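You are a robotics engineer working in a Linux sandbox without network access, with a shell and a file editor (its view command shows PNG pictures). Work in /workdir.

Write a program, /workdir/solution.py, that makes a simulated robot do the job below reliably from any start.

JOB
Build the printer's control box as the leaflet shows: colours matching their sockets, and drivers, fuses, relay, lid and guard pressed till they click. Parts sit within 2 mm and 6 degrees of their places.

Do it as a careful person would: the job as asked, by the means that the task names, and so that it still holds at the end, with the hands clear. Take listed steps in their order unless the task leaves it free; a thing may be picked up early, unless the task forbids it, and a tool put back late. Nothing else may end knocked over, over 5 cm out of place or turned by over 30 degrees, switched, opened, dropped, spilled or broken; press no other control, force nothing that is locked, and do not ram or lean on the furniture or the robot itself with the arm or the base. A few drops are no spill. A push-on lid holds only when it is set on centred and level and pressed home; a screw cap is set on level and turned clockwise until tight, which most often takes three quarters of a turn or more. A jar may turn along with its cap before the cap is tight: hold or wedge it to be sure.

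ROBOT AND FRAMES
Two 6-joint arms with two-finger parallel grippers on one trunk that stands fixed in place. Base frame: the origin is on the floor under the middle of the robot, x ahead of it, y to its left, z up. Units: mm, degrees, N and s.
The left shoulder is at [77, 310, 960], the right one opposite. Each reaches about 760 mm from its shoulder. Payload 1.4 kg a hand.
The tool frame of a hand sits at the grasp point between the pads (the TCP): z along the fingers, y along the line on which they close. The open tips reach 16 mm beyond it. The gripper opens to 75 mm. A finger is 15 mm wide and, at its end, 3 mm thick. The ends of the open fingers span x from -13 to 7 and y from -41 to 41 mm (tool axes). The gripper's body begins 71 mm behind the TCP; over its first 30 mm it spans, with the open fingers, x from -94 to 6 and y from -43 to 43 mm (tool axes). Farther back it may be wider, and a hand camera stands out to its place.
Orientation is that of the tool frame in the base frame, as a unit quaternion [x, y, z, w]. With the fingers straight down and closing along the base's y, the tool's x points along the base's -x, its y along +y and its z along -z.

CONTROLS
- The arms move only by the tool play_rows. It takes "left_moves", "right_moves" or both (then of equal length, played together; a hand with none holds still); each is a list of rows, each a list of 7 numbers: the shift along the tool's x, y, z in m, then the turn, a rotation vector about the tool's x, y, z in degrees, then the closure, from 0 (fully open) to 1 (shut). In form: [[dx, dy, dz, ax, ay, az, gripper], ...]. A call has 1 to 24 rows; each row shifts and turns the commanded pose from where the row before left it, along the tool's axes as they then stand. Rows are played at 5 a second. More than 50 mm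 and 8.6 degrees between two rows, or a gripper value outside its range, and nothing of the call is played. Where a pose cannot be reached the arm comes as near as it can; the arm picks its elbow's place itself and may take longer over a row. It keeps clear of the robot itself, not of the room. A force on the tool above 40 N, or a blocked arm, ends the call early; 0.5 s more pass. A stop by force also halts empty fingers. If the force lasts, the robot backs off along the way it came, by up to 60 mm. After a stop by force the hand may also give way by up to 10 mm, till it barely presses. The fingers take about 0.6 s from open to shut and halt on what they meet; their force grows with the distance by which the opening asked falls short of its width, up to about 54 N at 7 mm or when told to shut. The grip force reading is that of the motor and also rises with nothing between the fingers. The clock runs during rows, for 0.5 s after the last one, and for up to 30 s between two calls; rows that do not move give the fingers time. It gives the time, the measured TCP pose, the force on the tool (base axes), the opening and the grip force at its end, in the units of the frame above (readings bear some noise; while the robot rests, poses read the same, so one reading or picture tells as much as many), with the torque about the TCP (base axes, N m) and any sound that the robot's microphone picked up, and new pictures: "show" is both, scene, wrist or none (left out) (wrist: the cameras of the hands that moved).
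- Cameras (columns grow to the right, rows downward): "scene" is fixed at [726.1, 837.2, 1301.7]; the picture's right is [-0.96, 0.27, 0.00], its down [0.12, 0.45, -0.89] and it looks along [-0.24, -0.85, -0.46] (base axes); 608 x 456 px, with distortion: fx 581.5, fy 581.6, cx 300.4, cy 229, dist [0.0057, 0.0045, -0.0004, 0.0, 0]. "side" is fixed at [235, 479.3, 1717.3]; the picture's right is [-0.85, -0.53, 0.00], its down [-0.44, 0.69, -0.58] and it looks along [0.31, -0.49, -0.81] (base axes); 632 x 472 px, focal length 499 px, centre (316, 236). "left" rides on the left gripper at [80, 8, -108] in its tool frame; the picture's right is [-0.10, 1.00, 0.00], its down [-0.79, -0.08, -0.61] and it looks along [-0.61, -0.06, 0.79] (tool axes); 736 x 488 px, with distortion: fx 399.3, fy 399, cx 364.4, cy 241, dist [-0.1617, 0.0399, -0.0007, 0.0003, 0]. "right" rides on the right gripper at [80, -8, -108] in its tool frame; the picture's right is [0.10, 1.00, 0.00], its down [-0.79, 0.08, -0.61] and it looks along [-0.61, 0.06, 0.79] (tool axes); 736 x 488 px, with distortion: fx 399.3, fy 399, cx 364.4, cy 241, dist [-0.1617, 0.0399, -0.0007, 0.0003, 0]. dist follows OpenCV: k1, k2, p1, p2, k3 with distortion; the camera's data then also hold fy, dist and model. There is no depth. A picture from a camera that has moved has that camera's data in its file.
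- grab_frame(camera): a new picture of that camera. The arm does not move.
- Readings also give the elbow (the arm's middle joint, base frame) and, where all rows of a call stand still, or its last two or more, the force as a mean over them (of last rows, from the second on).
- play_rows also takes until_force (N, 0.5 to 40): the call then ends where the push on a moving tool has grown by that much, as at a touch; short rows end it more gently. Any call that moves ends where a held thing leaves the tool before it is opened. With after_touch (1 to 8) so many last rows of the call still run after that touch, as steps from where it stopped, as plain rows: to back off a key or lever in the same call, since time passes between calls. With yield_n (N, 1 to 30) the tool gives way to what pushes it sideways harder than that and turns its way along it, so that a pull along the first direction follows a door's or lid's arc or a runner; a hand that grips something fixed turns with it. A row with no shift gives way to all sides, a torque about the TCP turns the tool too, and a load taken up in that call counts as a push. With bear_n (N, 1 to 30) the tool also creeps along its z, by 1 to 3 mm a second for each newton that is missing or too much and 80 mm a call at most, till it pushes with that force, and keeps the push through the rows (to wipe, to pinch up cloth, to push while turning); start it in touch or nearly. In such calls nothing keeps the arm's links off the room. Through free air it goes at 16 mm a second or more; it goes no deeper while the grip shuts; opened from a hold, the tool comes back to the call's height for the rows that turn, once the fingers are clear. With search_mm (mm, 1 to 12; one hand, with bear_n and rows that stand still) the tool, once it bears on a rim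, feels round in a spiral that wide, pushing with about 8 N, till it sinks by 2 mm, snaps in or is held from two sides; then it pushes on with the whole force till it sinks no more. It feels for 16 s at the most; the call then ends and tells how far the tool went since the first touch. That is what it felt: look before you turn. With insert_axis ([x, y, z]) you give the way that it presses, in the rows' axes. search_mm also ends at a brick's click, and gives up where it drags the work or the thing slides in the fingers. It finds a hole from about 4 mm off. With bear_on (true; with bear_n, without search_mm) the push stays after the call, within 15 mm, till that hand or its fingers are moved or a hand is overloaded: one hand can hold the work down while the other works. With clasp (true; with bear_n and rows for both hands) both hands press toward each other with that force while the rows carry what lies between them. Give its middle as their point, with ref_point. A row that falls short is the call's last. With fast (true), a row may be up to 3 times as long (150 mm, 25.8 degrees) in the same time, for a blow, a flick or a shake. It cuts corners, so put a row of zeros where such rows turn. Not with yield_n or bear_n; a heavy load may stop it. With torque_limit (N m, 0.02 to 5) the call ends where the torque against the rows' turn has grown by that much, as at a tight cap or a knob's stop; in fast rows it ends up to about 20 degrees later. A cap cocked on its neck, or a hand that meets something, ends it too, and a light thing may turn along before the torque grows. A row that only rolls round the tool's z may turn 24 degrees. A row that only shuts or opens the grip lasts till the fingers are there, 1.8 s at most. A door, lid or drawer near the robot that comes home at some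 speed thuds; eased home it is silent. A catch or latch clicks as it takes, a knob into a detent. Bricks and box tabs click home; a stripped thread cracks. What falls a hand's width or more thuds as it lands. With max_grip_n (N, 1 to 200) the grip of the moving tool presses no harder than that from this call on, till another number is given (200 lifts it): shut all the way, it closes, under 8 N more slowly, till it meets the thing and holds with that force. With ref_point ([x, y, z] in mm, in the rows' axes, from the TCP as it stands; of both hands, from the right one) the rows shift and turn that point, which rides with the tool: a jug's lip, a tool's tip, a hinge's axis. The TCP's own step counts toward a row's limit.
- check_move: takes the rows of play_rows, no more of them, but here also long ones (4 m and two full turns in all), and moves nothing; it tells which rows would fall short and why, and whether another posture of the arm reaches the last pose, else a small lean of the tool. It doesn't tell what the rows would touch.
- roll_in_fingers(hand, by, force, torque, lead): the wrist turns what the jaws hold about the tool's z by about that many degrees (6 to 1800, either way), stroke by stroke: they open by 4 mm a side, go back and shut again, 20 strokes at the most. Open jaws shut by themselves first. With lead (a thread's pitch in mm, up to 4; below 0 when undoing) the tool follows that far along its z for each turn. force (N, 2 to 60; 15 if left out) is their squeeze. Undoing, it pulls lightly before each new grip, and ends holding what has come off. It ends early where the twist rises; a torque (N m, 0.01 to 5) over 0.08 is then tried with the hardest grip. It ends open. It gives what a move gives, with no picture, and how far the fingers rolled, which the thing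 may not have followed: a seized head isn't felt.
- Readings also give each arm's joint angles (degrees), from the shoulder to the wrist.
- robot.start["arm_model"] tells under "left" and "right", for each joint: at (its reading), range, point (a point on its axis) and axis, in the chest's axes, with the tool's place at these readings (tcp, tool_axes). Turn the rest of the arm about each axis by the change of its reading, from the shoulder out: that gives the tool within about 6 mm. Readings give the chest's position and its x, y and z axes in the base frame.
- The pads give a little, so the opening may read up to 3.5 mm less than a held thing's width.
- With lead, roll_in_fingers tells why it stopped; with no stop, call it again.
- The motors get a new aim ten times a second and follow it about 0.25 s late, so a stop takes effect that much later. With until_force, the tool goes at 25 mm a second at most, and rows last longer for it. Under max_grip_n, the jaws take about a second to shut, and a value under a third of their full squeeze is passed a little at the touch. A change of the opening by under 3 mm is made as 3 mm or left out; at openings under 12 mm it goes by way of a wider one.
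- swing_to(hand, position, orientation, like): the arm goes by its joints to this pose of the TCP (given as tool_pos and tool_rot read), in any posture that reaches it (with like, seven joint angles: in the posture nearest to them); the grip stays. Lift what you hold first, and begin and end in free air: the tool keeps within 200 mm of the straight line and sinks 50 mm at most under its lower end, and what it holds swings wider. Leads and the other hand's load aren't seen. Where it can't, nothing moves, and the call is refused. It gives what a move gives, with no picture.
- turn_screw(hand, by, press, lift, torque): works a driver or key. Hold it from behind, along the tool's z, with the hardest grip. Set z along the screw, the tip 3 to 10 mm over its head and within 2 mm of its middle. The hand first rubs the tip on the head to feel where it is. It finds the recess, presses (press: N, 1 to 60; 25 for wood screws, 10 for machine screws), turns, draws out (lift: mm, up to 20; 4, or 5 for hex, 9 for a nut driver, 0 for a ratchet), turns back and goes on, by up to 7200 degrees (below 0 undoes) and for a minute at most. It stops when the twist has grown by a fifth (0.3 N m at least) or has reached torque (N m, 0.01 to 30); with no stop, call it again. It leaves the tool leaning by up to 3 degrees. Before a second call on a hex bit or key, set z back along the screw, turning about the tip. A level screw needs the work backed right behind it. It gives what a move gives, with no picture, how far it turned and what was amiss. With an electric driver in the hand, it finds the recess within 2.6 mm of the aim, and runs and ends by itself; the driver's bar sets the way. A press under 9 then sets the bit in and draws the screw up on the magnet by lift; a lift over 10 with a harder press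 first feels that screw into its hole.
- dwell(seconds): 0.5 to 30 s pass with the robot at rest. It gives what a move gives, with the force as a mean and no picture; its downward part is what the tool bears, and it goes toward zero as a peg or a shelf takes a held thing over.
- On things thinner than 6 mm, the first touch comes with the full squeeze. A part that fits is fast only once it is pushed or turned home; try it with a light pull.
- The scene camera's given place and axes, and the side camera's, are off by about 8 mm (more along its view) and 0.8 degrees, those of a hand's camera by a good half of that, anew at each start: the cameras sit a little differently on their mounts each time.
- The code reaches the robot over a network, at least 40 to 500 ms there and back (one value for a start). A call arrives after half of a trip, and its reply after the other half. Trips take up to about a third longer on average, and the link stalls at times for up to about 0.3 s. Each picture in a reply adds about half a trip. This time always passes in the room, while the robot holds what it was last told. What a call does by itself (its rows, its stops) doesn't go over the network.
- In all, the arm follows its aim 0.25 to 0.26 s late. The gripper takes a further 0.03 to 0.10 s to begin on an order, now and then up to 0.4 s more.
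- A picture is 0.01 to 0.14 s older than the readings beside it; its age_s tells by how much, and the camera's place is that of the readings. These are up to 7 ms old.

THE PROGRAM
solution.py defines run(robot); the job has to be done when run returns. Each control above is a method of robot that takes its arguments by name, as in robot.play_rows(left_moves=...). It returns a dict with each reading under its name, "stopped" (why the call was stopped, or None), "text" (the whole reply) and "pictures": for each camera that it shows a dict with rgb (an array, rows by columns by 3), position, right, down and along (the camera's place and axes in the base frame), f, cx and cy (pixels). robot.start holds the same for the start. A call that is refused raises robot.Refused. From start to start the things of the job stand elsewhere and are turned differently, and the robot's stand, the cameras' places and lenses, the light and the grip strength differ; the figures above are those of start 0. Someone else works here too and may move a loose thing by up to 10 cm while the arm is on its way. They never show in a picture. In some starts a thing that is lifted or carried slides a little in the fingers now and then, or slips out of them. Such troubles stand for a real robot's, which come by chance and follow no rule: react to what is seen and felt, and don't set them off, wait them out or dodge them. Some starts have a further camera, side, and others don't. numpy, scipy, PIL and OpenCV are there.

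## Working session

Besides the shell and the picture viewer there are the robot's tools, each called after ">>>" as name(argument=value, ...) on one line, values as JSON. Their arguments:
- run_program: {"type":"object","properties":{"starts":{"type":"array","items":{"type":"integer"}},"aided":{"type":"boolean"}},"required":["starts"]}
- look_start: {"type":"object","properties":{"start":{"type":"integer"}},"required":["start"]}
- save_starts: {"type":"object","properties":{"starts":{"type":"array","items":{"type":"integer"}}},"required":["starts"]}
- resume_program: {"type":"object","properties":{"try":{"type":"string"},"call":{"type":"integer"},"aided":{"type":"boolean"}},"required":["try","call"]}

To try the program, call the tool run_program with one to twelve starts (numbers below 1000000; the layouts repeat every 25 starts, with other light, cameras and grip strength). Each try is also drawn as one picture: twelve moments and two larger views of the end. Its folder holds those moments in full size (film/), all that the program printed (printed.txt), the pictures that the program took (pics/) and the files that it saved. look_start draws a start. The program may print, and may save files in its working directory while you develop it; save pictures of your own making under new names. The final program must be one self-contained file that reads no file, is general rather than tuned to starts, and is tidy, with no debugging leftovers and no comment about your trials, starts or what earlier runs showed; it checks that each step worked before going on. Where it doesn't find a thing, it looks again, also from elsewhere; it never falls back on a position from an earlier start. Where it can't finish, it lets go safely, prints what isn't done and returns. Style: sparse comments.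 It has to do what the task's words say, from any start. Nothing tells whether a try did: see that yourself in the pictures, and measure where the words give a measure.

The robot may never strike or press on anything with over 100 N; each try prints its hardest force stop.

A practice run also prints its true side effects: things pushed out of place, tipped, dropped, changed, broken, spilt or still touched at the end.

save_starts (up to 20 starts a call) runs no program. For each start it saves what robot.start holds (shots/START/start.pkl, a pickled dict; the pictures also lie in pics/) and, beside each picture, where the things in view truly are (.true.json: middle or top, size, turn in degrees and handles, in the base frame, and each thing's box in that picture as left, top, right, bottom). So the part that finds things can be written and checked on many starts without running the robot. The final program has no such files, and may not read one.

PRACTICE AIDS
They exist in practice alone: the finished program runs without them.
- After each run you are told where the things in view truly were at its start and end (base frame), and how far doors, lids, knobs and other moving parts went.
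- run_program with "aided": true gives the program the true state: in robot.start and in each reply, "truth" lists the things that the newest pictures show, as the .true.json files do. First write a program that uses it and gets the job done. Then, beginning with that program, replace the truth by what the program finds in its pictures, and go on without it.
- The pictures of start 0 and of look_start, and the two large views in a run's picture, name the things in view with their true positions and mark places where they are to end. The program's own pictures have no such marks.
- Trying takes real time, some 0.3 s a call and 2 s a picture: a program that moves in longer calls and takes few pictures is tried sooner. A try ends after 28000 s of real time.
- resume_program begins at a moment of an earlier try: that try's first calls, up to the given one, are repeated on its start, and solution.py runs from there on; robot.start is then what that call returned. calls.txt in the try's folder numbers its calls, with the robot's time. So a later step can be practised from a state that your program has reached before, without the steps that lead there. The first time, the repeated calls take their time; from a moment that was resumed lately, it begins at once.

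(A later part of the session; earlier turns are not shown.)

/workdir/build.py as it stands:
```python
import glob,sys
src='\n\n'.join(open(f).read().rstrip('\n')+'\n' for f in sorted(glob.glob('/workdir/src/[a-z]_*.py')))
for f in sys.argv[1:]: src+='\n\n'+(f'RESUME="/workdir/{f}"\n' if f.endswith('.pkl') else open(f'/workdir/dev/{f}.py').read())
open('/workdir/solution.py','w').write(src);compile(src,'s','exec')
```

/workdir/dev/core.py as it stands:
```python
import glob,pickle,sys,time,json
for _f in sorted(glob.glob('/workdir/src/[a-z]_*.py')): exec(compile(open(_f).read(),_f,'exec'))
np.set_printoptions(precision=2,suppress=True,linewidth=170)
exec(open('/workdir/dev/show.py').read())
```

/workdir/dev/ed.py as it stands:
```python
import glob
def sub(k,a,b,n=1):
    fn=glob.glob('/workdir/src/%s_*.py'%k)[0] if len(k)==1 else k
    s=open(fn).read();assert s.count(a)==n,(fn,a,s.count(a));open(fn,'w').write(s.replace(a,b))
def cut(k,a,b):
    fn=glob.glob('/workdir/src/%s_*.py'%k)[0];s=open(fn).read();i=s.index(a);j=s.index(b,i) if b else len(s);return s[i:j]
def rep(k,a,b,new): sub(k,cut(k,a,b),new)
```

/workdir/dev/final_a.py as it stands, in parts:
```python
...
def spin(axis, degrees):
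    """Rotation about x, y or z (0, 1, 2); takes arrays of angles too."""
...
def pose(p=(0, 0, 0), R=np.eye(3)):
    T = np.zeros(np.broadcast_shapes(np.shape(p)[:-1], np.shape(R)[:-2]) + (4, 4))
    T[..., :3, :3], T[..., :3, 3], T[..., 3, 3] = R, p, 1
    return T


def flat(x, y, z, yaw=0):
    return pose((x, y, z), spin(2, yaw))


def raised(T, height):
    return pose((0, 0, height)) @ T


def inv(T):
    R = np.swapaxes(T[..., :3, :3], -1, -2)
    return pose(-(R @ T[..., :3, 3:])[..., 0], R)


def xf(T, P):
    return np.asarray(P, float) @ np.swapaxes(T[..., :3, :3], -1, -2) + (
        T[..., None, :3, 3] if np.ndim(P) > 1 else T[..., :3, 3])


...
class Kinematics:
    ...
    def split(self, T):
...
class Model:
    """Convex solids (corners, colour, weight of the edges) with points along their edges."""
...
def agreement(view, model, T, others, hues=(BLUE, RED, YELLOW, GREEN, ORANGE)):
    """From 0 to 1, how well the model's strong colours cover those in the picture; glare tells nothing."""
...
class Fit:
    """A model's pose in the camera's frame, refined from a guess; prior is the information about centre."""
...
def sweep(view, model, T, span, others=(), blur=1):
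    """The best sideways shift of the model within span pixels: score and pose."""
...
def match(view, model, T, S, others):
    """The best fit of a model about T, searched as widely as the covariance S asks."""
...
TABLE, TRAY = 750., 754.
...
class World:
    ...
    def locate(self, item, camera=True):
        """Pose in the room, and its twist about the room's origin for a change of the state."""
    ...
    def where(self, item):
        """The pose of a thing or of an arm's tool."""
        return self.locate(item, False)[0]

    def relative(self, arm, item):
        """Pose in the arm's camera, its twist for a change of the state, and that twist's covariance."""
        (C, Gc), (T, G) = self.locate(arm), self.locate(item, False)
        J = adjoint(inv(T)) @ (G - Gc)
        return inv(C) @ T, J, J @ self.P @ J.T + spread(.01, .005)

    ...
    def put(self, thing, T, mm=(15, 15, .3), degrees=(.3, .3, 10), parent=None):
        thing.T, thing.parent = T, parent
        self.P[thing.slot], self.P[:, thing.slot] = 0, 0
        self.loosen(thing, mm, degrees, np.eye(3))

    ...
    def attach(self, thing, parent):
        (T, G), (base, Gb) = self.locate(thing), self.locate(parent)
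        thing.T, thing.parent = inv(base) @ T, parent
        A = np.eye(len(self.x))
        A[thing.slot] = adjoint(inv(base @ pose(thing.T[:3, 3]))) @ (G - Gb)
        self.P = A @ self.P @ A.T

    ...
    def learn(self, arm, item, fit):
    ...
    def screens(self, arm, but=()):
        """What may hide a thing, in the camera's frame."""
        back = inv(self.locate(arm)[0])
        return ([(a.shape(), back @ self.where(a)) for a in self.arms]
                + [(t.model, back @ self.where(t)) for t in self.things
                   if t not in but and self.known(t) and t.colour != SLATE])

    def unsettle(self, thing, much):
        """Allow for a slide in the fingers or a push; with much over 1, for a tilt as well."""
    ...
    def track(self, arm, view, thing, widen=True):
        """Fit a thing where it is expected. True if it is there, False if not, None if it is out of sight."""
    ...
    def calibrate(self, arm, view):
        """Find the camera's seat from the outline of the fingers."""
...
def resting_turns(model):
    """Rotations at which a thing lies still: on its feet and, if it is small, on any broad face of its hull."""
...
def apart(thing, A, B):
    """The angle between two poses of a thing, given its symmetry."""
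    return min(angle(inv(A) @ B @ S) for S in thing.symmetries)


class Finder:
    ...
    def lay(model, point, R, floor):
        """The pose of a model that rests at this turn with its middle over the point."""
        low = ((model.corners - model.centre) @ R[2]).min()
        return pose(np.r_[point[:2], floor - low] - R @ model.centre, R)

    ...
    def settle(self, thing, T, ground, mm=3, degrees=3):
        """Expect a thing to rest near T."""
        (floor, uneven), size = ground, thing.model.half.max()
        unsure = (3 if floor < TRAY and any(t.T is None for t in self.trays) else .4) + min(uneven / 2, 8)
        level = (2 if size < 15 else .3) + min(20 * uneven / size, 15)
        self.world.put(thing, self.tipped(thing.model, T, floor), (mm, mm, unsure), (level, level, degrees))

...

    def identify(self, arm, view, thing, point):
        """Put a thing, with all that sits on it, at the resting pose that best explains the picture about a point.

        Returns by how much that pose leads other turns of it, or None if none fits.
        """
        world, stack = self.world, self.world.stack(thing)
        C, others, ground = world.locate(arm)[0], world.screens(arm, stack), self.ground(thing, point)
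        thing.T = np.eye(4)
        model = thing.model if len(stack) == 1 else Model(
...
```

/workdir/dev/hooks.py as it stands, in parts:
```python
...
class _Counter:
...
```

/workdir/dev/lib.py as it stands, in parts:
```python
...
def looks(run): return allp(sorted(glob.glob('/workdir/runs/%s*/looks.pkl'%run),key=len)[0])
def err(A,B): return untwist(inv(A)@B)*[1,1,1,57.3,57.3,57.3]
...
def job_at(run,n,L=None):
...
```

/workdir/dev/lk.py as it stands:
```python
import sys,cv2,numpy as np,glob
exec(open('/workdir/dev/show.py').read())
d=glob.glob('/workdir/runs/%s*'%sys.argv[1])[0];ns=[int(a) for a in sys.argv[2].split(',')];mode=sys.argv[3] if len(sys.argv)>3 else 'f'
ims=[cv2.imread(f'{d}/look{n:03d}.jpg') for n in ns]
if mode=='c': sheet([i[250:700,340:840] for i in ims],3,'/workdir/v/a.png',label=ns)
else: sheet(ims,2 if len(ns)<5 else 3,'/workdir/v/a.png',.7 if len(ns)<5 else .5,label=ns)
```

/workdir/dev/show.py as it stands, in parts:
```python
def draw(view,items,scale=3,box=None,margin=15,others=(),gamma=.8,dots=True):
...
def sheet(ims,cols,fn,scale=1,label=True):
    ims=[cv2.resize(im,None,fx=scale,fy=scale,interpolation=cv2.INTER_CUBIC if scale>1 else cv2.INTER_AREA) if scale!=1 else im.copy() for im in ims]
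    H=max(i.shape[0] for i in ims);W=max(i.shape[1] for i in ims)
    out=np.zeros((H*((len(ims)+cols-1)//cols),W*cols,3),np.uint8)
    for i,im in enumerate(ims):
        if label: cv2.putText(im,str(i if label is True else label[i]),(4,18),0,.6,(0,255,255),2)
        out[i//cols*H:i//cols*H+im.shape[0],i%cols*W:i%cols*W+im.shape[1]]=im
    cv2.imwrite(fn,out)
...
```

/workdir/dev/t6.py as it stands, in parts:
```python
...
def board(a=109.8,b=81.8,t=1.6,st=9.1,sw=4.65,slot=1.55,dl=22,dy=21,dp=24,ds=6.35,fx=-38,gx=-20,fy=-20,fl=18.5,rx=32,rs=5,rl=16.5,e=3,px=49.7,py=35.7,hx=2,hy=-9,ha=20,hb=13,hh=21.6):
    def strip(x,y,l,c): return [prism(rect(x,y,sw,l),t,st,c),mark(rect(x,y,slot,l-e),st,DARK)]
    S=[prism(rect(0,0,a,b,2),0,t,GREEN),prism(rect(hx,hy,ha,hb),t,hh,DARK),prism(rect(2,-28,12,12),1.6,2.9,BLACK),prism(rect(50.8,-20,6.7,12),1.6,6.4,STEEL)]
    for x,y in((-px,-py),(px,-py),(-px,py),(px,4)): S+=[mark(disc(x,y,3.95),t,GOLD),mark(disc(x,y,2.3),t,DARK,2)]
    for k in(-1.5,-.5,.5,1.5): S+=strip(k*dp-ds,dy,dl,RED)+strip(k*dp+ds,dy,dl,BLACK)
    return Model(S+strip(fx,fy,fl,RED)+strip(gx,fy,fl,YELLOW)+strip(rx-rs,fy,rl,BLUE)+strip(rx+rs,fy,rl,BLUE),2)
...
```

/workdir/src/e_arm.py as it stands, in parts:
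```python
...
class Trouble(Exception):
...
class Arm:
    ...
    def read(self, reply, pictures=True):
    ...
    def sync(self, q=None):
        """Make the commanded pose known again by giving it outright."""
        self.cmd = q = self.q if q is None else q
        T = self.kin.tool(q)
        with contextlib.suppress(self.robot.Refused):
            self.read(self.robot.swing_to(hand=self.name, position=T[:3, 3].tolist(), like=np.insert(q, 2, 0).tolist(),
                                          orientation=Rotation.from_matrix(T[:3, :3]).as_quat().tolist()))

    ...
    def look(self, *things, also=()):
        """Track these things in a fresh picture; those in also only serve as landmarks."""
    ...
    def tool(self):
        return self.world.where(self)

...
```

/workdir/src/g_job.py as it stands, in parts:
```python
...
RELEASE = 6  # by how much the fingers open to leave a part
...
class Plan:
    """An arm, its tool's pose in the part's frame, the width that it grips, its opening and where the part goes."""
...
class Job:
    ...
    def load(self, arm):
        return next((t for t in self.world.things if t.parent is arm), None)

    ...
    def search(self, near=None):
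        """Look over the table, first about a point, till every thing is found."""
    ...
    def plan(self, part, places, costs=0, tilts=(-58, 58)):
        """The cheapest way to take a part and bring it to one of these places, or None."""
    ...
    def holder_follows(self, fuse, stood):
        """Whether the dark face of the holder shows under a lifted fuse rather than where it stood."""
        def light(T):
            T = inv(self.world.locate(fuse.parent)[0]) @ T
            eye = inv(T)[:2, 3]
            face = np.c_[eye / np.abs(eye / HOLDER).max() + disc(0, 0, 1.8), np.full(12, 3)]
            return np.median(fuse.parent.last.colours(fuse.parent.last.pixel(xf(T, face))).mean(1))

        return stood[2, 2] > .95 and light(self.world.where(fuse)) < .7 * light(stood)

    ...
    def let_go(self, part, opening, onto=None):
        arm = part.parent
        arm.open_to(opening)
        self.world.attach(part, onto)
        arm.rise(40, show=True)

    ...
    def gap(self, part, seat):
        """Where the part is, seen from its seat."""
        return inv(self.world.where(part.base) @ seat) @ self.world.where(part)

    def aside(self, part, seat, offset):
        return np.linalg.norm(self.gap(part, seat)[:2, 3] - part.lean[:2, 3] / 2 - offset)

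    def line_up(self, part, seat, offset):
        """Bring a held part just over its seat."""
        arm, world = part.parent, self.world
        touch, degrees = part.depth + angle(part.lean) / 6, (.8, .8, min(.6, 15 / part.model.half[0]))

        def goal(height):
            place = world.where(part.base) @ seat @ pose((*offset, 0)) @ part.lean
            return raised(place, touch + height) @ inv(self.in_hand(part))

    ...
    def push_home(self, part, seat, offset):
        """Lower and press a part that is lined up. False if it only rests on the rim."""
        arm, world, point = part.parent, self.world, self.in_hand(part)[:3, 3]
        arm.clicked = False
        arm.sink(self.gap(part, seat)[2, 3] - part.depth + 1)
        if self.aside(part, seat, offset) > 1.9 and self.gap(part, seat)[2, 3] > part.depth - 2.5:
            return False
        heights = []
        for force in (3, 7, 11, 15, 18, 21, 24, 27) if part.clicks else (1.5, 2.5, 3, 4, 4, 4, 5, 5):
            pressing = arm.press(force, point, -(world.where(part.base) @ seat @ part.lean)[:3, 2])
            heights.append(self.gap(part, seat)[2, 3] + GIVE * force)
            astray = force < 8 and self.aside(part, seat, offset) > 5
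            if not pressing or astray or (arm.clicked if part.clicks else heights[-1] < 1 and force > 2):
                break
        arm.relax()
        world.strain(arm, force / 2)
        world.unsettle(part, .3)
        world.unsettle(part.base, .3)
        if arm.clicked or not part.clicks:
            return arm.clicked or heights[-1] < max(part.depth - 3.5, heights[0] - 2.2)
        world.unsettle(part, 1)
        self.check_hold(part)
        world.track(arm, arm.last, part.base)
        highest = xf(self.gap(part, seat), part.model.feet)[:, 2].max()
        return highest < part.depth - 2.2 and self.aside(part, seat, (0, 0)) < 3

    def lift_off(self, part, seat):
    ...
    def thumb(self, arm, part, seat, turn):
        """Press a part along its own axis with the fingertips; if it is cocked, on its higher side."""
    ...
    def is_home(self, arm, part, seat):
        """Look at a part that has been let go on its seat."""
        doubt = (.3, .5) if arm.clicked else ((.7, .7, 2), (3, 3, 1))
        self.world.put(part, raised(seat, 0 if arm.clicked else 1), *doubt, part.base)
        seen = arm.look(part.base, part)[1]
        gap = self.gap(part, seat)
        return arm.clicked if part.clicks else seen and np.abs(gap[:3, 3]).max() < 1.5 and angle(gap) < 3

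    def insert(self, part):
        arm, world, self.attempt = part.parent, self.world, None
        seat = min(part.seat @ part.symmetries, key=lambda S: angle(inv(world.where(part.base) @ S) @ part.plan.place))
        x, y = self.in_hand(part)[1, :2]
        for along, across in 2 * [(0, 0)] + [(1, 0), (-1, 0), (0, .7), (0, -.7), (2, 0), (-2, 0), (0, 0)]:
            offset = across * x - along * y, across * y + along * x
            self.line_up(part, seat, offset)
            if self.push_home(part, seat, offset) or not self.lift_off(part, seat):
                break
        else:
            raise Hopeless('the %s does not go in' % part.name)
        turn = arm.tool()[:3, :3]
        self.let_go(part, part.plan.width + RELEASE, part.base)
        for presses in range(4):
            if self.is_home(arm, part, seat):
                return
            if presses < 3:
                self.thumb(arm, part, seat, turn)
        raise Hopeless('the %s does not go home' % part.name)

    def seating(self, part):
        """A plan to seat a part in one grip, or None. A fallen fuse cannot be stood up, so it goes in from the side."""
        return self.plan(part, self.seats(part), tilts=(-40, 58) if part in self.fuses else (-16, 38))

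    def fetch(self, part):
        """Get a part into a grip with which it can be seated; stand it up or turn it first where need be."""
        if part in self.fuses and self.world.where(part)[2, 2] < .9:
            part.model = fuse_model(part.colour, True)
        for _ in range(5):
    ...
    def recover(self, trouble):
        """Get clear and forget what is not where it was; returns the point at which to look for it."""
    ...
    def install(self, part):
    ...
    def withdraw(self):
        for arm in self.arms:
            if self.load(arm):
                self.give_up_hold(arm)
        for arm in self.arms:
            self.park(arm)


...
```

```bash
cd /workdir; python - <<'E'
exec(open('/workdir/dev/ed.py').read())
rep('f','    def identify(self, arm, view, thing, point):',None,'''    def explain(self, arm, view, thing, point, ground):
        """Fits of a thing, with all that sits on it, at rest about a point; the best first, or none if that is poor."""
        world, stack = self.world, self.world.stack(thing)
        C, others = world.locate(arm)[0], world.screens(arm, stack)
        thing.T = np.eye(4)
        model = thing.model if len(stack) == 1 else Model(
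            [(xf(world.where(t), P), colour, weight) for t in stack for P, colour, weight in t.model.solids], 2)
        radius = view.f * np.linalg.norm(model.half) / np.linalg.norm(point - C[:3, 3])
        blur, step = 1 + int(radius / 50), 15 if radius < 40 else 10 if model.half[0] < 30 else 5
        turns = []
        for R, yaw in itertools.product(resting_turns(thing.model), np.arange(0, 360, step)):
            if all(apart(thing, pose(R=spin(2, yaw) @ R), pose(R=S)) > 2 for S in turns if thing.turns > 1):
                turns.append(spin(2, yaw) @ R)
        tries = [sweep(view, model, inv(C) @ self.lay(model, point, R, ground[0]), int(radius / 2) + 8, others, blur)
                 for R in turns]
        fits = []

        def weigh(guess, reaches=None):
            self.settle(thing, C @ guess, ground, 15, 10)
            T, _, S = world.relative(arm, thing)
            fit = (Fit(view, model, guess, T, np.linalg.inv(S), others, reaches) if reaches
                   else match(view, model, T, S, others))
            if fit and fit.seen:
                fit.colours, fit.start = agreement(view, model, fit.T, others), thing.T
                fit.merit = (fit.score - .3) * fit.seen + 60 * fit.colours - .5 * fit.surprise
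                fits.append(fit)
                fits.sort(key=lambda f: -f.merit)

        for _, guess in sorted(tries, key=lambda t: -t[0])[:12]:
            weigh(guess, (5 * blur, 3 * blur, 4, 2.5, 1.5))
        if radius > 60 and fits and .3 < fits[0].score < .6 and fits[0].colours > .5:
            for fit in fits[:6]:
                weigh(fit.T)
        if fits and thing.turns == 1:
            weigh(fits[0].T @ flat(0, 0, 0, 180), (2.5, 1.5))
        thing.T = None
        least, hues = (thing.least - self.lenience, .5) if len(stack) == 1 else (.41, .35)
        good = fits and fits[0].score >= least and fits[0].colours >= hues and fits[0].seen >= 2.5 * model.half.max()
        return fits if good else []

    def identify(self, arm, view, thing, point):
        """Put a thing where the picture shows it about a point, unless a missing look-alike fits better there.

        Returns by how much that pose leads other turns of it, or None if none fits.
        """
        ground = self.ground(thing, point)
        fits = self.explain(arm, view, thing, point, ground)
        if not fits:
            return None
        best = fits[0]
        rivals = {t.model: t for t in self.world.things if t.T is None and t.model is not thing.model
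                  and t.colour == thing.colour and np.abs(t.model.half - thing.model.half).max() < 3}
        if any(f.merit > best.merit for t in rivals.values() for f in self.explain(arm, view, t, point, ground)):
            return None
        self.settle(thing, best.start, ground, 15, 10)
        self.world.learn(arm, thing, best)
        return best.merit - max((f.merit for f in fits if apart(thing, f.T, best.T) > 30), default=0)
''')
E
cat > dev/t72.py <<'E'
exec(open('/workdir/dev/lib.py').read())
import re
for run in sys.argv[1:]:
    L=looks(run);lines=open(f'/workdir/runs/{run}/log.txt').read().split('\n');n=None
    for l in lines:
        m=re.search(r'look(\d+)',l)
        if m: n=int(m[1])
        m=re.search(r'ident (driver [14]|relay) \[(.*?)\] (\w+)',l)
        if not m: continue
        p=np.array(m[2].split(),float);j,a,v=job_at(run,n,L);out=[]
        thing={t.name:t for t in j.world.things}[m[1]];thing.T=None
        for t in (thing,j.relay if thing is not j.relay else j.drivers[3]):
            t.T=t.parent=None;j.finder.lenience=.2;f=j.finder.explain(a,v,t,p,j.finder.ground(t,p))
            out.append('%s %s'%(t.name,'%.2f c%.2f n%d m%.0f'%(f[0].score,f[0].colours,f[0].seen,f[0].merit) if f else '-'))
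        print(run,n,m[3],p,' | '.join(out),flush=True)
E
(OMP_NUM_THREADS=1 timeout 560 python dev/t72.py 049_start116 047_start57 047_start58 046_start45 046_start46 > v/o1.txt 2>&1 &) ; OMP_NUM_THREADS=1 timeout 560 python dev/t72.py 047_start59 047_start60 046_start47 046_start48 046_start49 046_start50 046_start51 046_start52 > v/o2.txt 2>&1; sleep 5; cat v/o1.txt v/o2.txt
```

```text
049_start116 4 lead [527. 211. 765.] driver 1 0.75 c0.82 n173 m126 | relay 0.48 c0.59 n78 m49
049_start116 13 None [460. 256. 765.] relay 0.41 c0.55 n74 m41 | driver 4 0.78 c0.80 n159 m124
049_start116 14 lead [461. 256. 765.] relay 0.47 c0.67 n69 m52 | driver 4 0.78 c0.85 n180 m137
049_start116 22 None [ 521. -400.  765.] driver 4 - | relay 0.68 c0.89 n134 m105
049_start116 23 None [ 521. -400.  765.] driver 4 - | relay 0.61 c0.89 n138 m95
049_start116 34 None [ 519. -402.  765.] driver 4 - | relay 0.71 c0.90 n128 m106
049_start116 35 None [ 519. -401.  765.] driver 4 - | relay 0.62 c0.90 n138 m97
049_start116 41 None [ 519. -401.  765.] driver 4 - | relay 0.66 c0.90 n140 m104
049_start116 42 None [ 518. -401.  765.] driver 4 - | relay 0.62 c0.87 n138 m97
049_start116 58 None [ 519. -400.  765.] driver 4 - | relay 0.65 c0.89 n132 m100
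049_start116 59 None [ 518. -400.  765.] driver 4 - | relay 0.62 c0.88 n138 m97
047_start57 4 lead [507. 283. 765.] driver 1 0.62 c0.67 n196 m102 | relay 0.44 c0.69 n69 m50
047_start57 7 lead [571. 275. 765.] driver 4 0.72 c0.67 n198 m123 | relay 0.37 c0.65 n68 m44
047_start57 15 lead [ 470. -462.  765.] relay 0.75 c0.81 n135 m110 | driver 4 0.52 c0.51 n152 m58
047_start58 3 lead [491. 337. 765.] driver 1 0.73 c0.69 n194 m125 | relay 0.55 c0.60 n57 m50
047_start58 6 lead [554. 290. 765.] driver 4 0.75 c0.73 n186 m127 | relay 0.47 c0.66 n68 m51
047_start58 21 lead [ 596. -385.  765.] relay 0.67 c0.79 n154 m105 | driver 4 -
046_start45 5 lead [446. 400. 765.] driver 1 0.72 c0.74 n190 m124 | relay 0.49 c0.63 n65 m50
046_start45 8 lead [383. 353. 765.] driver 4 0.68 c0.71 n181 m112 | relay 0.46 c0.62 n67 m48
046_start45 23 lead [ 429. -241.  765.] relay 0.70 c0.90 n136 m107 | driver 4 -
046_start46 4 lead [468. 363. 765.] driver 1 0.67 c0.73 n196 m116 | relay 0.52 c0.61 n59 m50
046_start46 7 lead [402. 320. 765.] driver 4 0.73 c0.71 n183 m121 | relay 0.48 c0.63 n62 m48
046_start46 21 lead [ 537. -358.  765.] relay 0.76 c0.95 n123 m113 | driver 4 -
046_start46 96 lead [ 467. -167.  765.] relay 0.70 c0.86 n139 m107 | driver 4 -
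046_start46 100 lead [ 478. -194.  765.] relay 0.67 c0.86 n140 m104 | driver 4 -
047_start59 5 lead [457. 337. 765.] driver 1 0.64 c0.70 n191 m107 | relay 0.47 c0.69 n69 m53
047_start59 8 lead [519. 294. 765.] driver 4 0.67 c0.68 n184 m110 | relay 0.47 c0.68 n70 m52
047_start59 22 lead [ 473. -393.  765.] relay 0.77 c0.94 n110 m107 | driver 4 -
047_start60 5 lead [482. 239. 765.] driver 1 0.71 c0.83 n183 m124 | relay 0.57 c0.65 n57 m55
047_start60 8 lead [416. 280. 765.] driver 4 0.75 c0.75 n182 m127 | relay 0.48 c0.64 n64 m50
047_start60 17 lead [ 579. -369.  765.] relay 0.68 c0.79 n153 m104 | driver 4 -
046_start47 3 lead [466. 397. 765.] driver 1 0.66 c0.73 n190 m113 | relay 0.50 c0.58 n64 m48
046_start47 15 lead [529. 354. 765.] driver 4 0.66 c0.69 n192 m111 | relay 0.48 c0.65 n70 m52
046_start47 20 lead [ 496. -391.  765.] relay 0.69 c0.83 n135 m102 | driver 4 -
046_start48 4 lead [486. 196. 765.] driver 1 0.68 c0.79 n180 m115 | relay 0.49 c0.63 n70 m51
046_start48 7 lead [420. 196. 765.] driver 4 0.61 c0.76 n243 m120 | relay 0.51 c0.59 n95 m55
046_start48 14 lead [ 555. -570.  765.] relay 0.83 c0.95 n113 m116 | driver 4 -
046_start48 85 lead [ 631. -533.  765.] relay 0.77 c0.95 n123 m114 | driver 4 -
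046_start49 5 lead [466. 394. 765.] driver 1 0.65 c0.80 n227 m127 | relay 0.42 c0.63 n93 m49
046_start49 8 lead [530. 344. 765.] driver 4 0.73 c0.77 n197 m131 | relay 0.47 c0.65 n75 m51
046_start49 15 lead [ 449. -347.  765.] relay 0.67 c0.90 n129 m102 | driver 4 -
046_start50 4 None [517. 101. 765.] driver 1 - | relay -
046_start50 5 None [516. 104. 765.] driver 1 - | relay -
046_start50 6 lead [509. 236. 765.] driver 1 0.69 c0.69 n180 m112 | relay 0.45 c0.63 n64 m47
046_start50 9 lead [569. 275. 765.] driver 4 0.76 c0.71 n193 m132 | relay 0.48 c0.66 n63 m51
046_start50 12 None [512. 102. 765.] relay 0.33 c0.57 n126 m39 | driver 4 -
046_start50 13 None [512. 102. 765.] relay - | driver 4 -
046_start50 23 lead [ 518. -507.  765.] relay 0.70 c0.92 n125 m104 | driver 4 -
046_start50 46 lead [540. 162. 765.] driver 1 0.81 c0.76 n141 m118 | relay 0.32 c0.52 n101 m33
046_start51 5 lead [429. 398. 765.] driver 1 0.63 c0.71 n224 m118 | relay 0.44 c0.58 n83 m46
046_start51 8 lead [491. 353. 765.] driver 4 0.65 c0.69 n197 m110 | relay 0.51 c0.61 n62 m50
046_start51 17 lead [ 450. -349.  765.] relay 0.70 c0.87 n128 m103 | driver 4 -
046_start52 6 lead [486. 295. 765.] driver 1 0.70 c0.77 n183 m120 | relay 0.49 c0.67 n70 m54
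046_start52 10 lead [554. 337. 765.] driver 4 0.73 c0.66 n199 m126 | relay 0.48 c0.68 n63 m52
046_start52 21 lead [ 530. -455.  765.] relay 0.71 c0.83 n139 m106 | driver 4 0.55 c0.51 n143 m56
046_start52 95 lead [ 528. -455.  765.] relay 0.77 c0.81 n135 m112 | driver 4 -
```

```bash
cd /workdir; python - <<'E'
exec(open('/workdir/dev/ed.py').read())
sub('g','''        return stood[2, 2] > .95 and light(''','''        upright = stood[2, 2] > .95 and stood[2, 3] < TRAY + 5
        return upright and light(''')
sub('g','''        highest = xf(self.gap(part, seat), part.model.feet)[:, 2].max()
        return highest < part.depth - 2.2 and self.aside(part, seat, (0, 0)) < 3
''','''        return self.entry(part, seat) > 2.2 and self.aside(part, seat, (0, 0)) < 3
''')
sub('g','''    def line_up(self, part, seat, offset):''','''    def entry(self, part, seat):
        """How far the highest of its feet has gone in."""
        return part.depth - xf(self.gap(part, seat), part.model.feet)[:, 2].max()

    def line_up(self, part, seat, offset):''')
rep('g','''        turn = arm.tool()[:3, :3]
        self.let_go(part, part.plan.width + RELEASE''','    def seating(','''        turn = arm.tool()[:3, :3]
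        self.let_go(part, part.plan.width + RELEASE, part.base)
        self.finish(arm, part, seat, turn)

    def finish(self, arm, part, seat, turn):
        """See that a part is home, or press it there. One that stays out counts as loose, and is taken afresh."""
        for presses in range(4):
            if self.is_home(arm, part, seat):
                return
            if presses == 3 or self.entry(part, seat) < 1:
                break
            self.thumb(arm, part, seat, turn)
        self.world.attach(part, None)
        self.world.unsettle(part, 1.1)
        raise Trouble('the %s does not go home' % part.name)

''')
E
cat > dev/r116.py <<'E'
def run(robot):
    robot=_Counter(robot);real=robot.start
    f=types.SimpleNamespace(start=pickle.load(open('/workdir/shots/116/start.pkl','rb')),Refused=robot.Refused)
    j=Job(f);w=j.world;j.robot=robot
    for a in j.arms:
        for _ in range(2): w.calibrate(a,a.view)
        a.robot=robot;a.read(real,False);a.view=None;a.seen_at=a.q;a.closure=1-a.width/75;a.sync()
    a=j.left;j.parked={j.right};j.busy=a
    w.put(j.case,flat(451,-61,750,-92),(2,2,.3),(.3,.3,1));w.put(j.board,j.board.seat,.4,.3,j.case)
    for d in j.drivers[:2]: w.put(d,d.seat,.1,.3,j.board)
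    j.todo=j.todo[3:];d=j.drivers[2]
    for t,T in ((j.trays[0],flat(502,185,750,-89)),(j.trays[1],flat(514,-394,750,-90)),(j.lid,flat(519,-316,754,-90)),(j.fan,flat(474,-432,754,-90)),(j.guard,flat(459,-501,754,-148)),
                (j.fuses[0],flat(470,294,754,-89)),(j.fuses[1],flat(535,295,754,-89)),(j.drivers[3],flat(471,246,754,-89))):
        w.put(t,T,(1.5,1.5,.3),(.3,.3,1))
    print(a.look(j.case,j.board));a.look(j.case,j.board)
    d.plan=Plan(a,None,12,29,None);w.put(d,d.seat,1,1,j.board);a.clicked=False
    try: j.finish(a,d,d.seat,a.tool()[:3,:3])
    except Trouble as t: print(t);j.recover(t)
    for p in j.drivers[2:]: j.install(p)
    j.withdraw()
E
python build.py show hooks r116
```

```text
(no output)
```

>>> resume_program(try="048_start116", call=191)

```text
start 116: the program ran to its end; ended at 942 s after 198 calls; force stops 1, the hardest at 55 N; side effects: none; picture: runs/051_start116/film.png
truly, at the start (base frame, mm): controller case middle [531.0, -108.0, 761.0], turned 86.0 degrees; main board middle [509.0, 107.0, 765.0], turned -89.0 degrees; case fan middle [474.0, -432.0, 759.0], turned -90.0 degrees; stepper driver middle [471.0, 246.0, 765.0], turned -89.0 degrees; stepper driver middle [472.0, 204.0, 765.0], turned -89.0 degrees; stepper driver middle [536.0, 247.0, 765.0], turned -89.0 degrees; stepper driver middle [537.0, 205.0, 765.0], turned -89.0 degrees; blade fuse middle [470.0, 294.0, 764.0], turned -89.0 degrees; blade fuse middle [535.0, 295.0, 764.0], turned -89.0 degrees; relay middle [520.0, -408.0, 762.0], turned 55.0 degrees; case lid middle [519.0, -316.0, 781.0], turned -90.0 degrees; fan guard middle [459.0, -501.0, 758.0], turned -148.0 degrees; lid tray middle [514.0, -394.0,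 754.0], turned -90.0 degrees; red lead middle [533.0, -620.0, 752.0]; board tray middle [502.0, 185.0, 755.0], turned -89.0 degrees; green lead middle [533.0, -688.0, 752.0]
truly, at the end (base frame, mm): controller case middle [449.0, -62.0, 761.0], turned -91.0 degrees; main board middle [449.0, -63.0, 772.0], turned -91.0 degrees; case fan middle [474.0, -432.0, 759.0], turned -90.0 degrees; stepper driver middle [470.0, -99.0, 776.0], turned -92.0 degrees; stepper driver middle [470.0, -51.0, 776.0], turned -91.0 degrees; stepper driver middle [470.0, -75.0, 776.0], turned -92.0 degrees; stepper driver middle [472.0, -27.0, 776.0], turned -92.0 degrees; blade fuse middle [470.0, 294.0, 764.0], turned -89.0 degrees; blade fuse middle [535.0, 295.0, 764.0], turned -89.0 degrees; relay middle [520.0, -408.0, 762.0], turned 55.0 degrees; case lid middle [519.0, -316.0, 781.0], turned -90.0 degrees; fan guard middle [459.0, -501.0, 758.0], turned -148.0 degrees; lid tray middle [514.0, -394.0, 754.0], turned -90.0 degrees; board tray middle [502.0, 185.0, 755.0], turned -89.0 degrees; red lead middle [533.0, -620.0, 752.0]; green lead middle [533.0, -688.0, 752.0]
truly, parts that move: brass insert slides from 0 (shut) to 3 (open) mm: 0 at the start, 0 to 0 on the way, 0 at the end
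[True, True]
the driver 3 does not go home
Again with the driver 4: the driver 4 is not where it was.
Again with the driver 4: the driver 4 is not where it was.
Again with the driver 4: the driver 4 is not where it was.
Again with the driver 4: the driver 4 is not where it was.
```

```bash
cd /workdir; cut -c1-175 runs/051_start116/log.txt
```

```text
 506.5   look000 l case 0.76,s15 n197; board 0.64,s3 n342
 508.4   look001 l case 0.76,s4 n196; board 0.63,s0 n341
 509.4   look002 l board 0.69,s0 n290; driver 3 0.59,s5 n148
 509.4 NOT HOME driver 3 [ 0.25 -0.55  0.3   3.87 -0.88 -0.03]
 533.0   creep True 13
 534.8   sink [ 0.25 -0.55  0.3 ] [-3.77  4.09  4.77]
 536.4   press 4 0.78 [ 0.25 -0.55] [ 0.6  -1.09  9.57]
 538.0   press 10 1.50 [ 0.25 -0.55] [ 0.68 -0.08 13.05]
 539.4    >> ['stopped in row 5 (left hand): the force on the tool passed its limit at 55 N (the readings are from after the stop); the commanded pose is now the measured one'
 540.3   press 16 2.22 [ 0.25 -0.55] [-0.9  0.5  3.6]
 546.1   look003 l board 0.68,s2 n277; driver 3 0.58,s3 n141
 546.1 NOT HOME driver 3 [ 0.21 -0.3   0.89  3.16  1.29  0.  ]
 559.6   creep True 6
 561.3   sink [ 0.21 -0.3   0.89] [-0.93  1.3   4.24]
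 562.9   press 4 1.37 [ 0.21 -0.3 ] [ 0.73 -1.38  9.55]
 564.5   press 10 2.09 [ 0.21 -0.3 ] [ 0.63 -1.45 15.87]
 566.1   press 16 2.81 [ 0.21 -0.3 ] [-1.81  1.6  19.32]
 567.6   press 21 3.41 [ 0.21 -0.3 ] [-1.24  0.8  25.5 ]
 568.9    >> ['stopped in row 4 (left hand): the arm was blocked (hand on something outside); the commanded pose is now the measured one']
 569.7   press 25 3.89 [ 0.21 -0.3 ] [-0.5  0.5  2.8]
 575.8   look004 l board 0.68,s1 n323; driver 3 0.69,s11 n147
 575.8 NOT HOME driver 3 [0.12 0.03 2.52 8.82 0.51 0.18]
 585.8   creep True 4
 587.6   sink [0.12 0.03 2.52] [-1.5   1.93  2.44]
 589.2   press 4 3.00 [0.12 0.03] [-1.9   2.27  5.58]
 590.8   press 10 3.72 [0.12 0.03] [-0.68 -0.2  13.17]
 592.3   press 16 4.44 [0.12 0.03] [-2.31  0.86 19.23]
 593.9   press 21 5.04 [0.12 0.03] [-2.27  0.69 24.65]
 595.3    >> ['stopped in row 5 (left hand): the arm was blocked (hand on something outside); the commanded pose is now the measured one']
 596.1   press 25 5.52 [0.12 0.03] [0.2 0.6 4.1]
 602.1   look005 l board 0.68,s0 n284; driver 3 0.67,s11 n154
 602.1 NOT HOME driver 3 [0.11 0.07 2.32 8.74 0.44 0.22]
 602.1 TROUBLE the driver 3 does not go home
 611.1   look006 l 
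 614.9   look007 l red fuse NO 0.11,s7 n64
 626.9   look008 r 
 638.8   look009 l 
 645.5   look010 l 
 657.5   look011 r 
 662.5   look012 r 
 662.5   ident relay [ 520. -411.  765.] lead 26  yaw 116 up [ 1. -0.  0.] cpu 2.3
 662.5 SEARCHED 58s cpu 7
 662.5 PLAN driver 3 right w 12.0 tilt 18 5 [30. 46. 82. 36. 99. 27.] [27. 58. 60. 57. 92. 25.] to [471. -74. 765.] yaw -92 up 1.00 cpu 0.0
 670.7   look013 r driver 3 0.69,s4 n152
 674.3   look014 r driver 3 0.64,s2 n166
 677.4   look015 r driver 3 0.62,s2 n159
 683.0   creep True 3
 687.5   look016 r driver 3 0.65,s0 n119
 687.5  took driver 3 10.8 [-0.08  0.93  0.13  1.43  0.07 -0.11]
 691.3   look017 r driver 3 0.63,s0 n120
 691.3       + board NO 0.17,s24/0.21,s15/0.22,s11 n640
 691.3       + case 0.60,s1 n331
 698.0   creep True 3
 698.7   look018 r driver 3 0.69,s0 n120
 698.7       + board NO 0.17,s21/0.11,s2/0.24,s12 n630
 698.7       + case 0.60,s1 n334
 698.7  lined driver 3 [ 0. -0.] [-0.83  2.06 12.75 -3.51  1.1  -0.24]
 702.2   sink [0.21 0.06 5.98] [-0.9  -0.91  3.43]
 703.8   press 3 6.04 [0.21 0.05] [1.46 0.05 7.02]
 705.3   press 7 5.91 [ 0.09 -0.16] [ 1.09  0.17 10.21]
 706.9   press 11 2.17 [ 0.12 -1.84] [ 0.92 -0.16 12.92]
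 708.5   press 15 1.73 [ 0.31 -2.07] [ 1.12 -0.42 16.87]
 710.1    >> ['heard: snap']
 710.1   press 18 -0.73 [ 0.36 -3.43] [ 2.43  0.35 21.03]
 716.0   look019 r board 0.63,s2 n631; driver 3 0.69,s1 n170
 716.0 HOME driver 3 [ 0.26  0.09  0.05 -0.03 -0.11 -0.07]
 716.0 PLAN driver 4 left w 12.0 tilt 39 31 [  8.  20. 146. -22.  95.   8.] [ 51.  63.  50.  41. 113.  44.] to [470. -98. 765.] yaw -91 up 0.99 cpu 0.0
 728.1   look020 l red fuse NO 0.07,s0 n54; driver 4 NO 0.05,s0/0.05,s0/0.11,s15 n179
 728.1 TROUBLE the driver 4 is not where it was
 733.8   look021 l 
 738.0   look022 l red fuse NO 0.41,s18 n60
 738.0   ident driver 4 [447. 258. 765.] lead 39  yaw -91 up [-0. -0.  1.] cpu 5.9
 738.0 SEARCHED 8s cpu 8
 738.0 PLAN driver 4 left w 12.0 tilt 39 31 [  7.  15. 151. -25.  93.   6.] [ 51.  63.  49.  39. 113.  44.] to [470. -97. 765.] yaw -91 up 0.99 cpu 0.0
 748.8   look023 l red fuse NO 0.03,s0 n37; driver 4 -
 748.8 TROUBLE the driver 4 is not where it was
 754.5   look024 l 
 758.5   look025 l 
 758.5   ident driver 4 [454. 256. 765.] lead 39  yaw -91 up [0. 0. 1.] cpu 5.5
 758.5 SEARCHED 8s cpu 6
 758.5 PLAN driver 4 left w 12.0 tilt 39 31 [  7.  17. 149. -25.  93.   6.] [ 51.  63.  50.  40. 113.  44.] to [471. -98. 765.] yaw -92 up 0.99 cpu 0.0
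 768.0   look026 l red fuse NO 0.04,s0 n60; driver 4 NO 0.05,s0/0.10,s24/0.11,s10 n137
 768.0 TROUBLE the driver 4 is not where it was
 773.9   look027 l 
 784.2   look028 r 
 795.2   look029 l 
 795.2   ident driver 4 [454. 256. 765.] lead 29  yaw -92 up [-0. -0.  1.] cpu 5.6
 795.2 SEARCHED 25s cpu 7
 795.2 PLAN driver 4 left w 12.0 tilt 39 31 [  8.  16. 148. -25.  93.   6.] [ 51.  63.  50.  40. 113.  44.] to [470. -99. 765.] yaw -92 up 0.99 cpu 0.0
 804.9   look030 l red fuse NO 0.30,s17 n58; driver 4 NO 0.15,s32/0.11,s21/0.13,s18 n178
 804.9 TROUBLE the driver 4 is not where it was
 810.6   look031 l 
 814.3   look032 l 
 814.3   ident driver 4 [455. 255. 765.] lead 39  yaw -92 up [-0. -0.  1.] cpu 5.1
 814.3 SEARCHED 7s cpu 6
 814.3 PLAN driver 4 left w 12.0 tilt 39 31 [  7.  16. 148. -25.  94.   6.] [ 51.  63.  50.  40. 113.  44.] to [470. -99. 765.] yaw -92 up 0.99 cpu 0.0
 823.5   look033 l red fuse NO 0.31,s12 n59; driver 4 0.18,s13/0.20,s16/0.78,s19 n184
 826.8   look034 l driver 4 0.80,s4 n171
 829.8   look035 l driver 4 0.74,s4 n153
 835.3   creep True 3
 839.8   look036 l driver 4 0.72,s0 n103
 839.8  took driver 4 10.6 [-0.01  0.85  0.08  0.52 -0.04  0.05]
 846.3   look037 l driver 4 0.73,s1 n104
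 846.3       + board 0.68,s18 n198
 849.2   look038 l driver 4 0.71,s1 n102
 849.2       + board 0.63,s4 n365
 868.0   creep True 12
 868.8   look039 l driver 4 0.74,s0 n106
 868.8       + board 0.64,s3 n327
 876.7   creep True 5
 877.5   look040 l driver 4 0.74,s0 n106
 877.5       + board 0.62,s2 n325
 888.1   creep True 7
 888.9   look041 l driver 4 0.75,s0 n106
 888.9       + board 0.63,s2 n332
 888.9  lined driver 4 [-0.  0.] [ 1.63  1.86 13.34 -7.26  3.46  0.36]
 890.9   sink [0.55 0.27 5.68] [-2.11  2.73  1.61]
 892.5   press 3 4.04 [1.46 0.24] [ 0.81 -1.71  6.35]
 894.0   press 7 2.65 [ 2.76 -1.54] [ 0.53 -0.5  10.11]
 895.6   press 11 1.32 [ 3.68 -3.03] [-1.18  2.34 14.32]
 897.2   press 15 -0.09 [ 4.91 -3.64] [ 0.96 -0.58 19.28]
 898.8   press 18 -1.24 [ 5.29 -5.14] [ 0.26  1.19 21.59]
 900.4   press 21 -3.84 [ 5.07 -7.22] [ 0.87  0.47 23.93]
 901.6    >> ['stopped in row 4 (left hand): the arm was blocked; the commanded pose is now the measured one']
 902.4   press 24 9.27 [ 4.07 -0.31] [ 1.8 -3.7  1.1]
 904.5   look042 l driver 4 0.70,s0 n104
 904.5       + board 0.25,s6/0.25,s5/0.60,s10 n356
 909.5   look043 l case 0.18,s4/0.35,s4/0.78,s10 n142; board 0.62,s2 n351
 913.6   look044 l driver 4 0.75,s0 n105
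 913.6       + board 0.67,s6 n375
 921.1   creep False 4
 921.1  lined driver 4 [-0.  0.] [ 0.04  0.14  9.11 -7.78  3.36  0.03]
 922.9   sink [-0.02 -0.29  6.36] [-0.15 -0.15  1.8 ]
 924.5   press 3 3.01 [-0.13 -1.16] [-0.19  1.02  2.98]
 926.1   press 7 0.60 [ 1.49 -2.05] [ 0.1  -0.42  8.92]
 927.6    >> ['heard: snap']
 927.6   press 11 -5.36 [ 2.35 -4.28] [ 1.61 -2.05 14.99]
 933.4   look045 l board 0.65,s8 n146; driver 4 0.73,s1 n140
 933.4 HOME driver 4 [ 0.03  0.21  0.19  0.04  0.06 -0.04]
```

```bash
cd /workdir; python - <<'E'
exec(open('/workdir/dev/ed.py').read())
rep('g','''        doubt = (.3, .5) if arm.clicked''','''        seen = arm.look(part.base, part)[1]''','''        if arm.clicked:
            self.world.put(part, seat, .3, .5, part.base)
        else:
            cocked = np.clip(np.degrees(part.depth / 4 / part.model.half[1::-1]), 3, 10 if part.clicks else 4)
            self.world.put(part, raised(seat, 1 + part.clicks), (1, 1, 2), (*cocked, 1), part.base)
''')
E
cat > dev/t73.py <<'E'
exec(open('/workdir/dev/lib.py').read())
L=looks('051_start116');ims=[]
for n in (2,3,4,5):
    j,a,v=job_at('051_start116',n,L);d=j.drivers[2];a.view=v;a.clicked=False
    a.look=lambda *t:[j.world.track(a,v,x) for x in t]
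    t=time.time();print(j.is_home(a,d,d.seat),err(np.eye(4),j.gap(d,d.seat)),j.entry(d,d.seat),time.time()-t)
    ims.append(draw(v,[(d.model,j.world.relative(a,d)[0])],6,margin=22,others=j.world.screens(a,[d])))
sheet(ims,4,'/workdir/v/a.png',.9)
E
rm -f v/a.png; python dev/t73.py
```

```text
False [-0.02  0.78  4.81 24.82 -0.61  0.39] -1.5483682821936808 0.3591761589050293
False [ 0.06  0.61  4.3  18.32  1.58  0.24] -0.16076836342939504 0.3932623863220215
False [ 0.15  0.76  3.96 18.42  0.23  0.32] 0.3112844959211438 0.3638138771057129
False [ 0.08  0.52  3.56 16.01  0.5   0.36] 1.0537797587481172 0.3748657703399658
```

View /workdir/v/a.png

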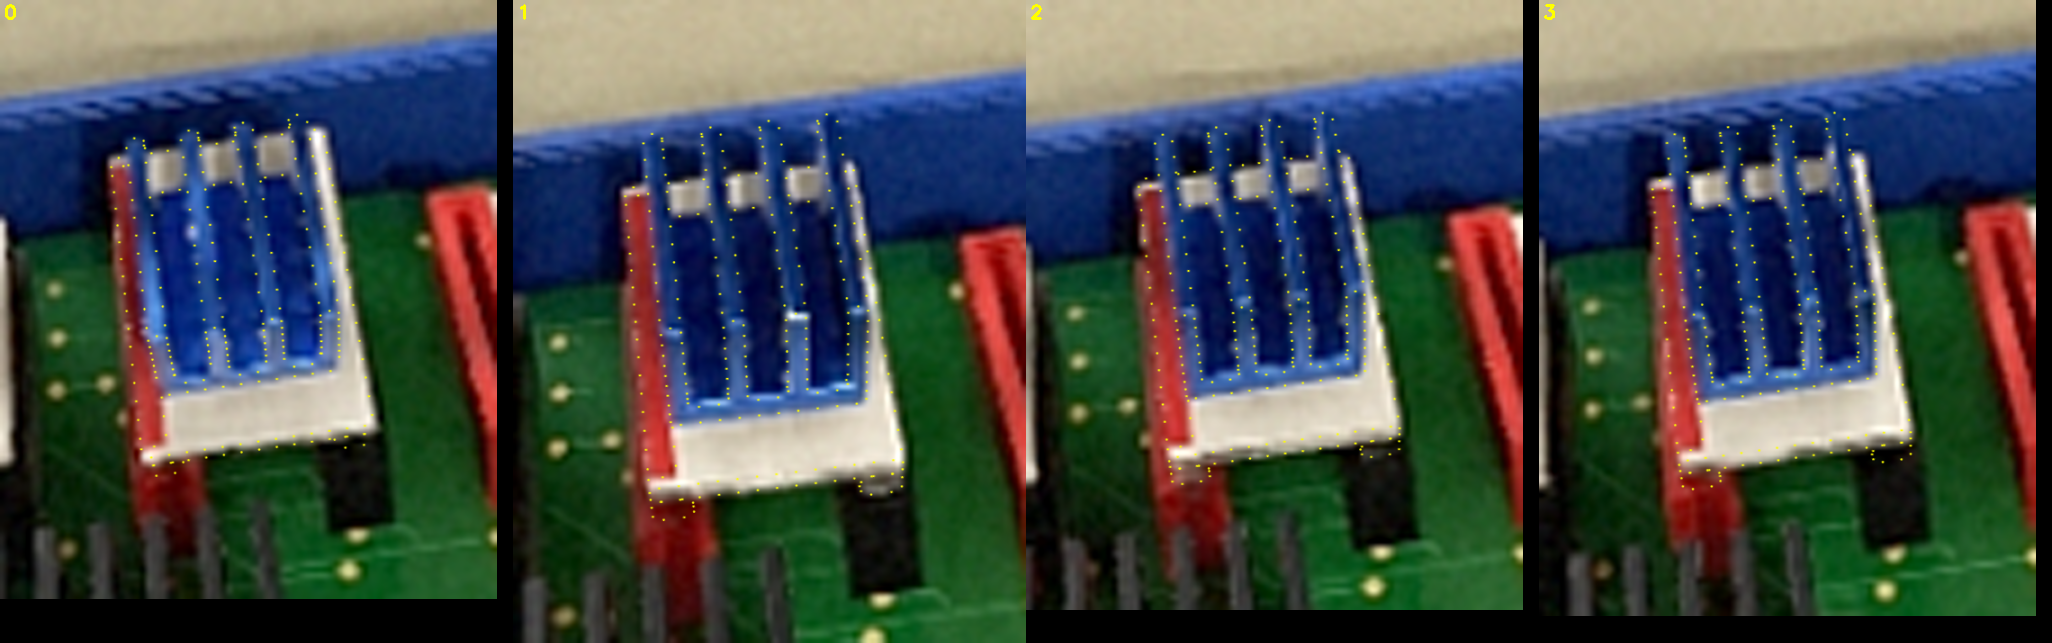

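```bash
cd /workdir; python - <<'E'
exec(open('/workdir/dev/ed.py').read())
rep('g','''            cocked = np.clip(''','''        seen = arm.look(part.base, part)[1]''','''            cocked = 10 if part.model.half.max() < 15 else 3
            self.world.put(part, raised(seat, 1), (.7, .7, 2), (cocked, cocked, 1), part.base)
''')
E
python dev/t73.py; rm -f v/a.png; python dev/lk.py 051_start116 15,16,17,18
```

```text
False [-0.02  0.6   4.89 24.63 -0.62  0.39] -1.6046442464824429 0.3758704662322998
False [ 0.09  0.48  4.38 18.21  1.52  0.18] -0.22207336589211568 0.4214324951171875
False [ 0.13  0.38  3.47 15.47  0.36  0.33] 1.2417708378221564 0.38155698776245117
False [ 0.1   0.43  3.53 15.73  0.46  0.36] 1.134641872088065 0.3788571357727051
```

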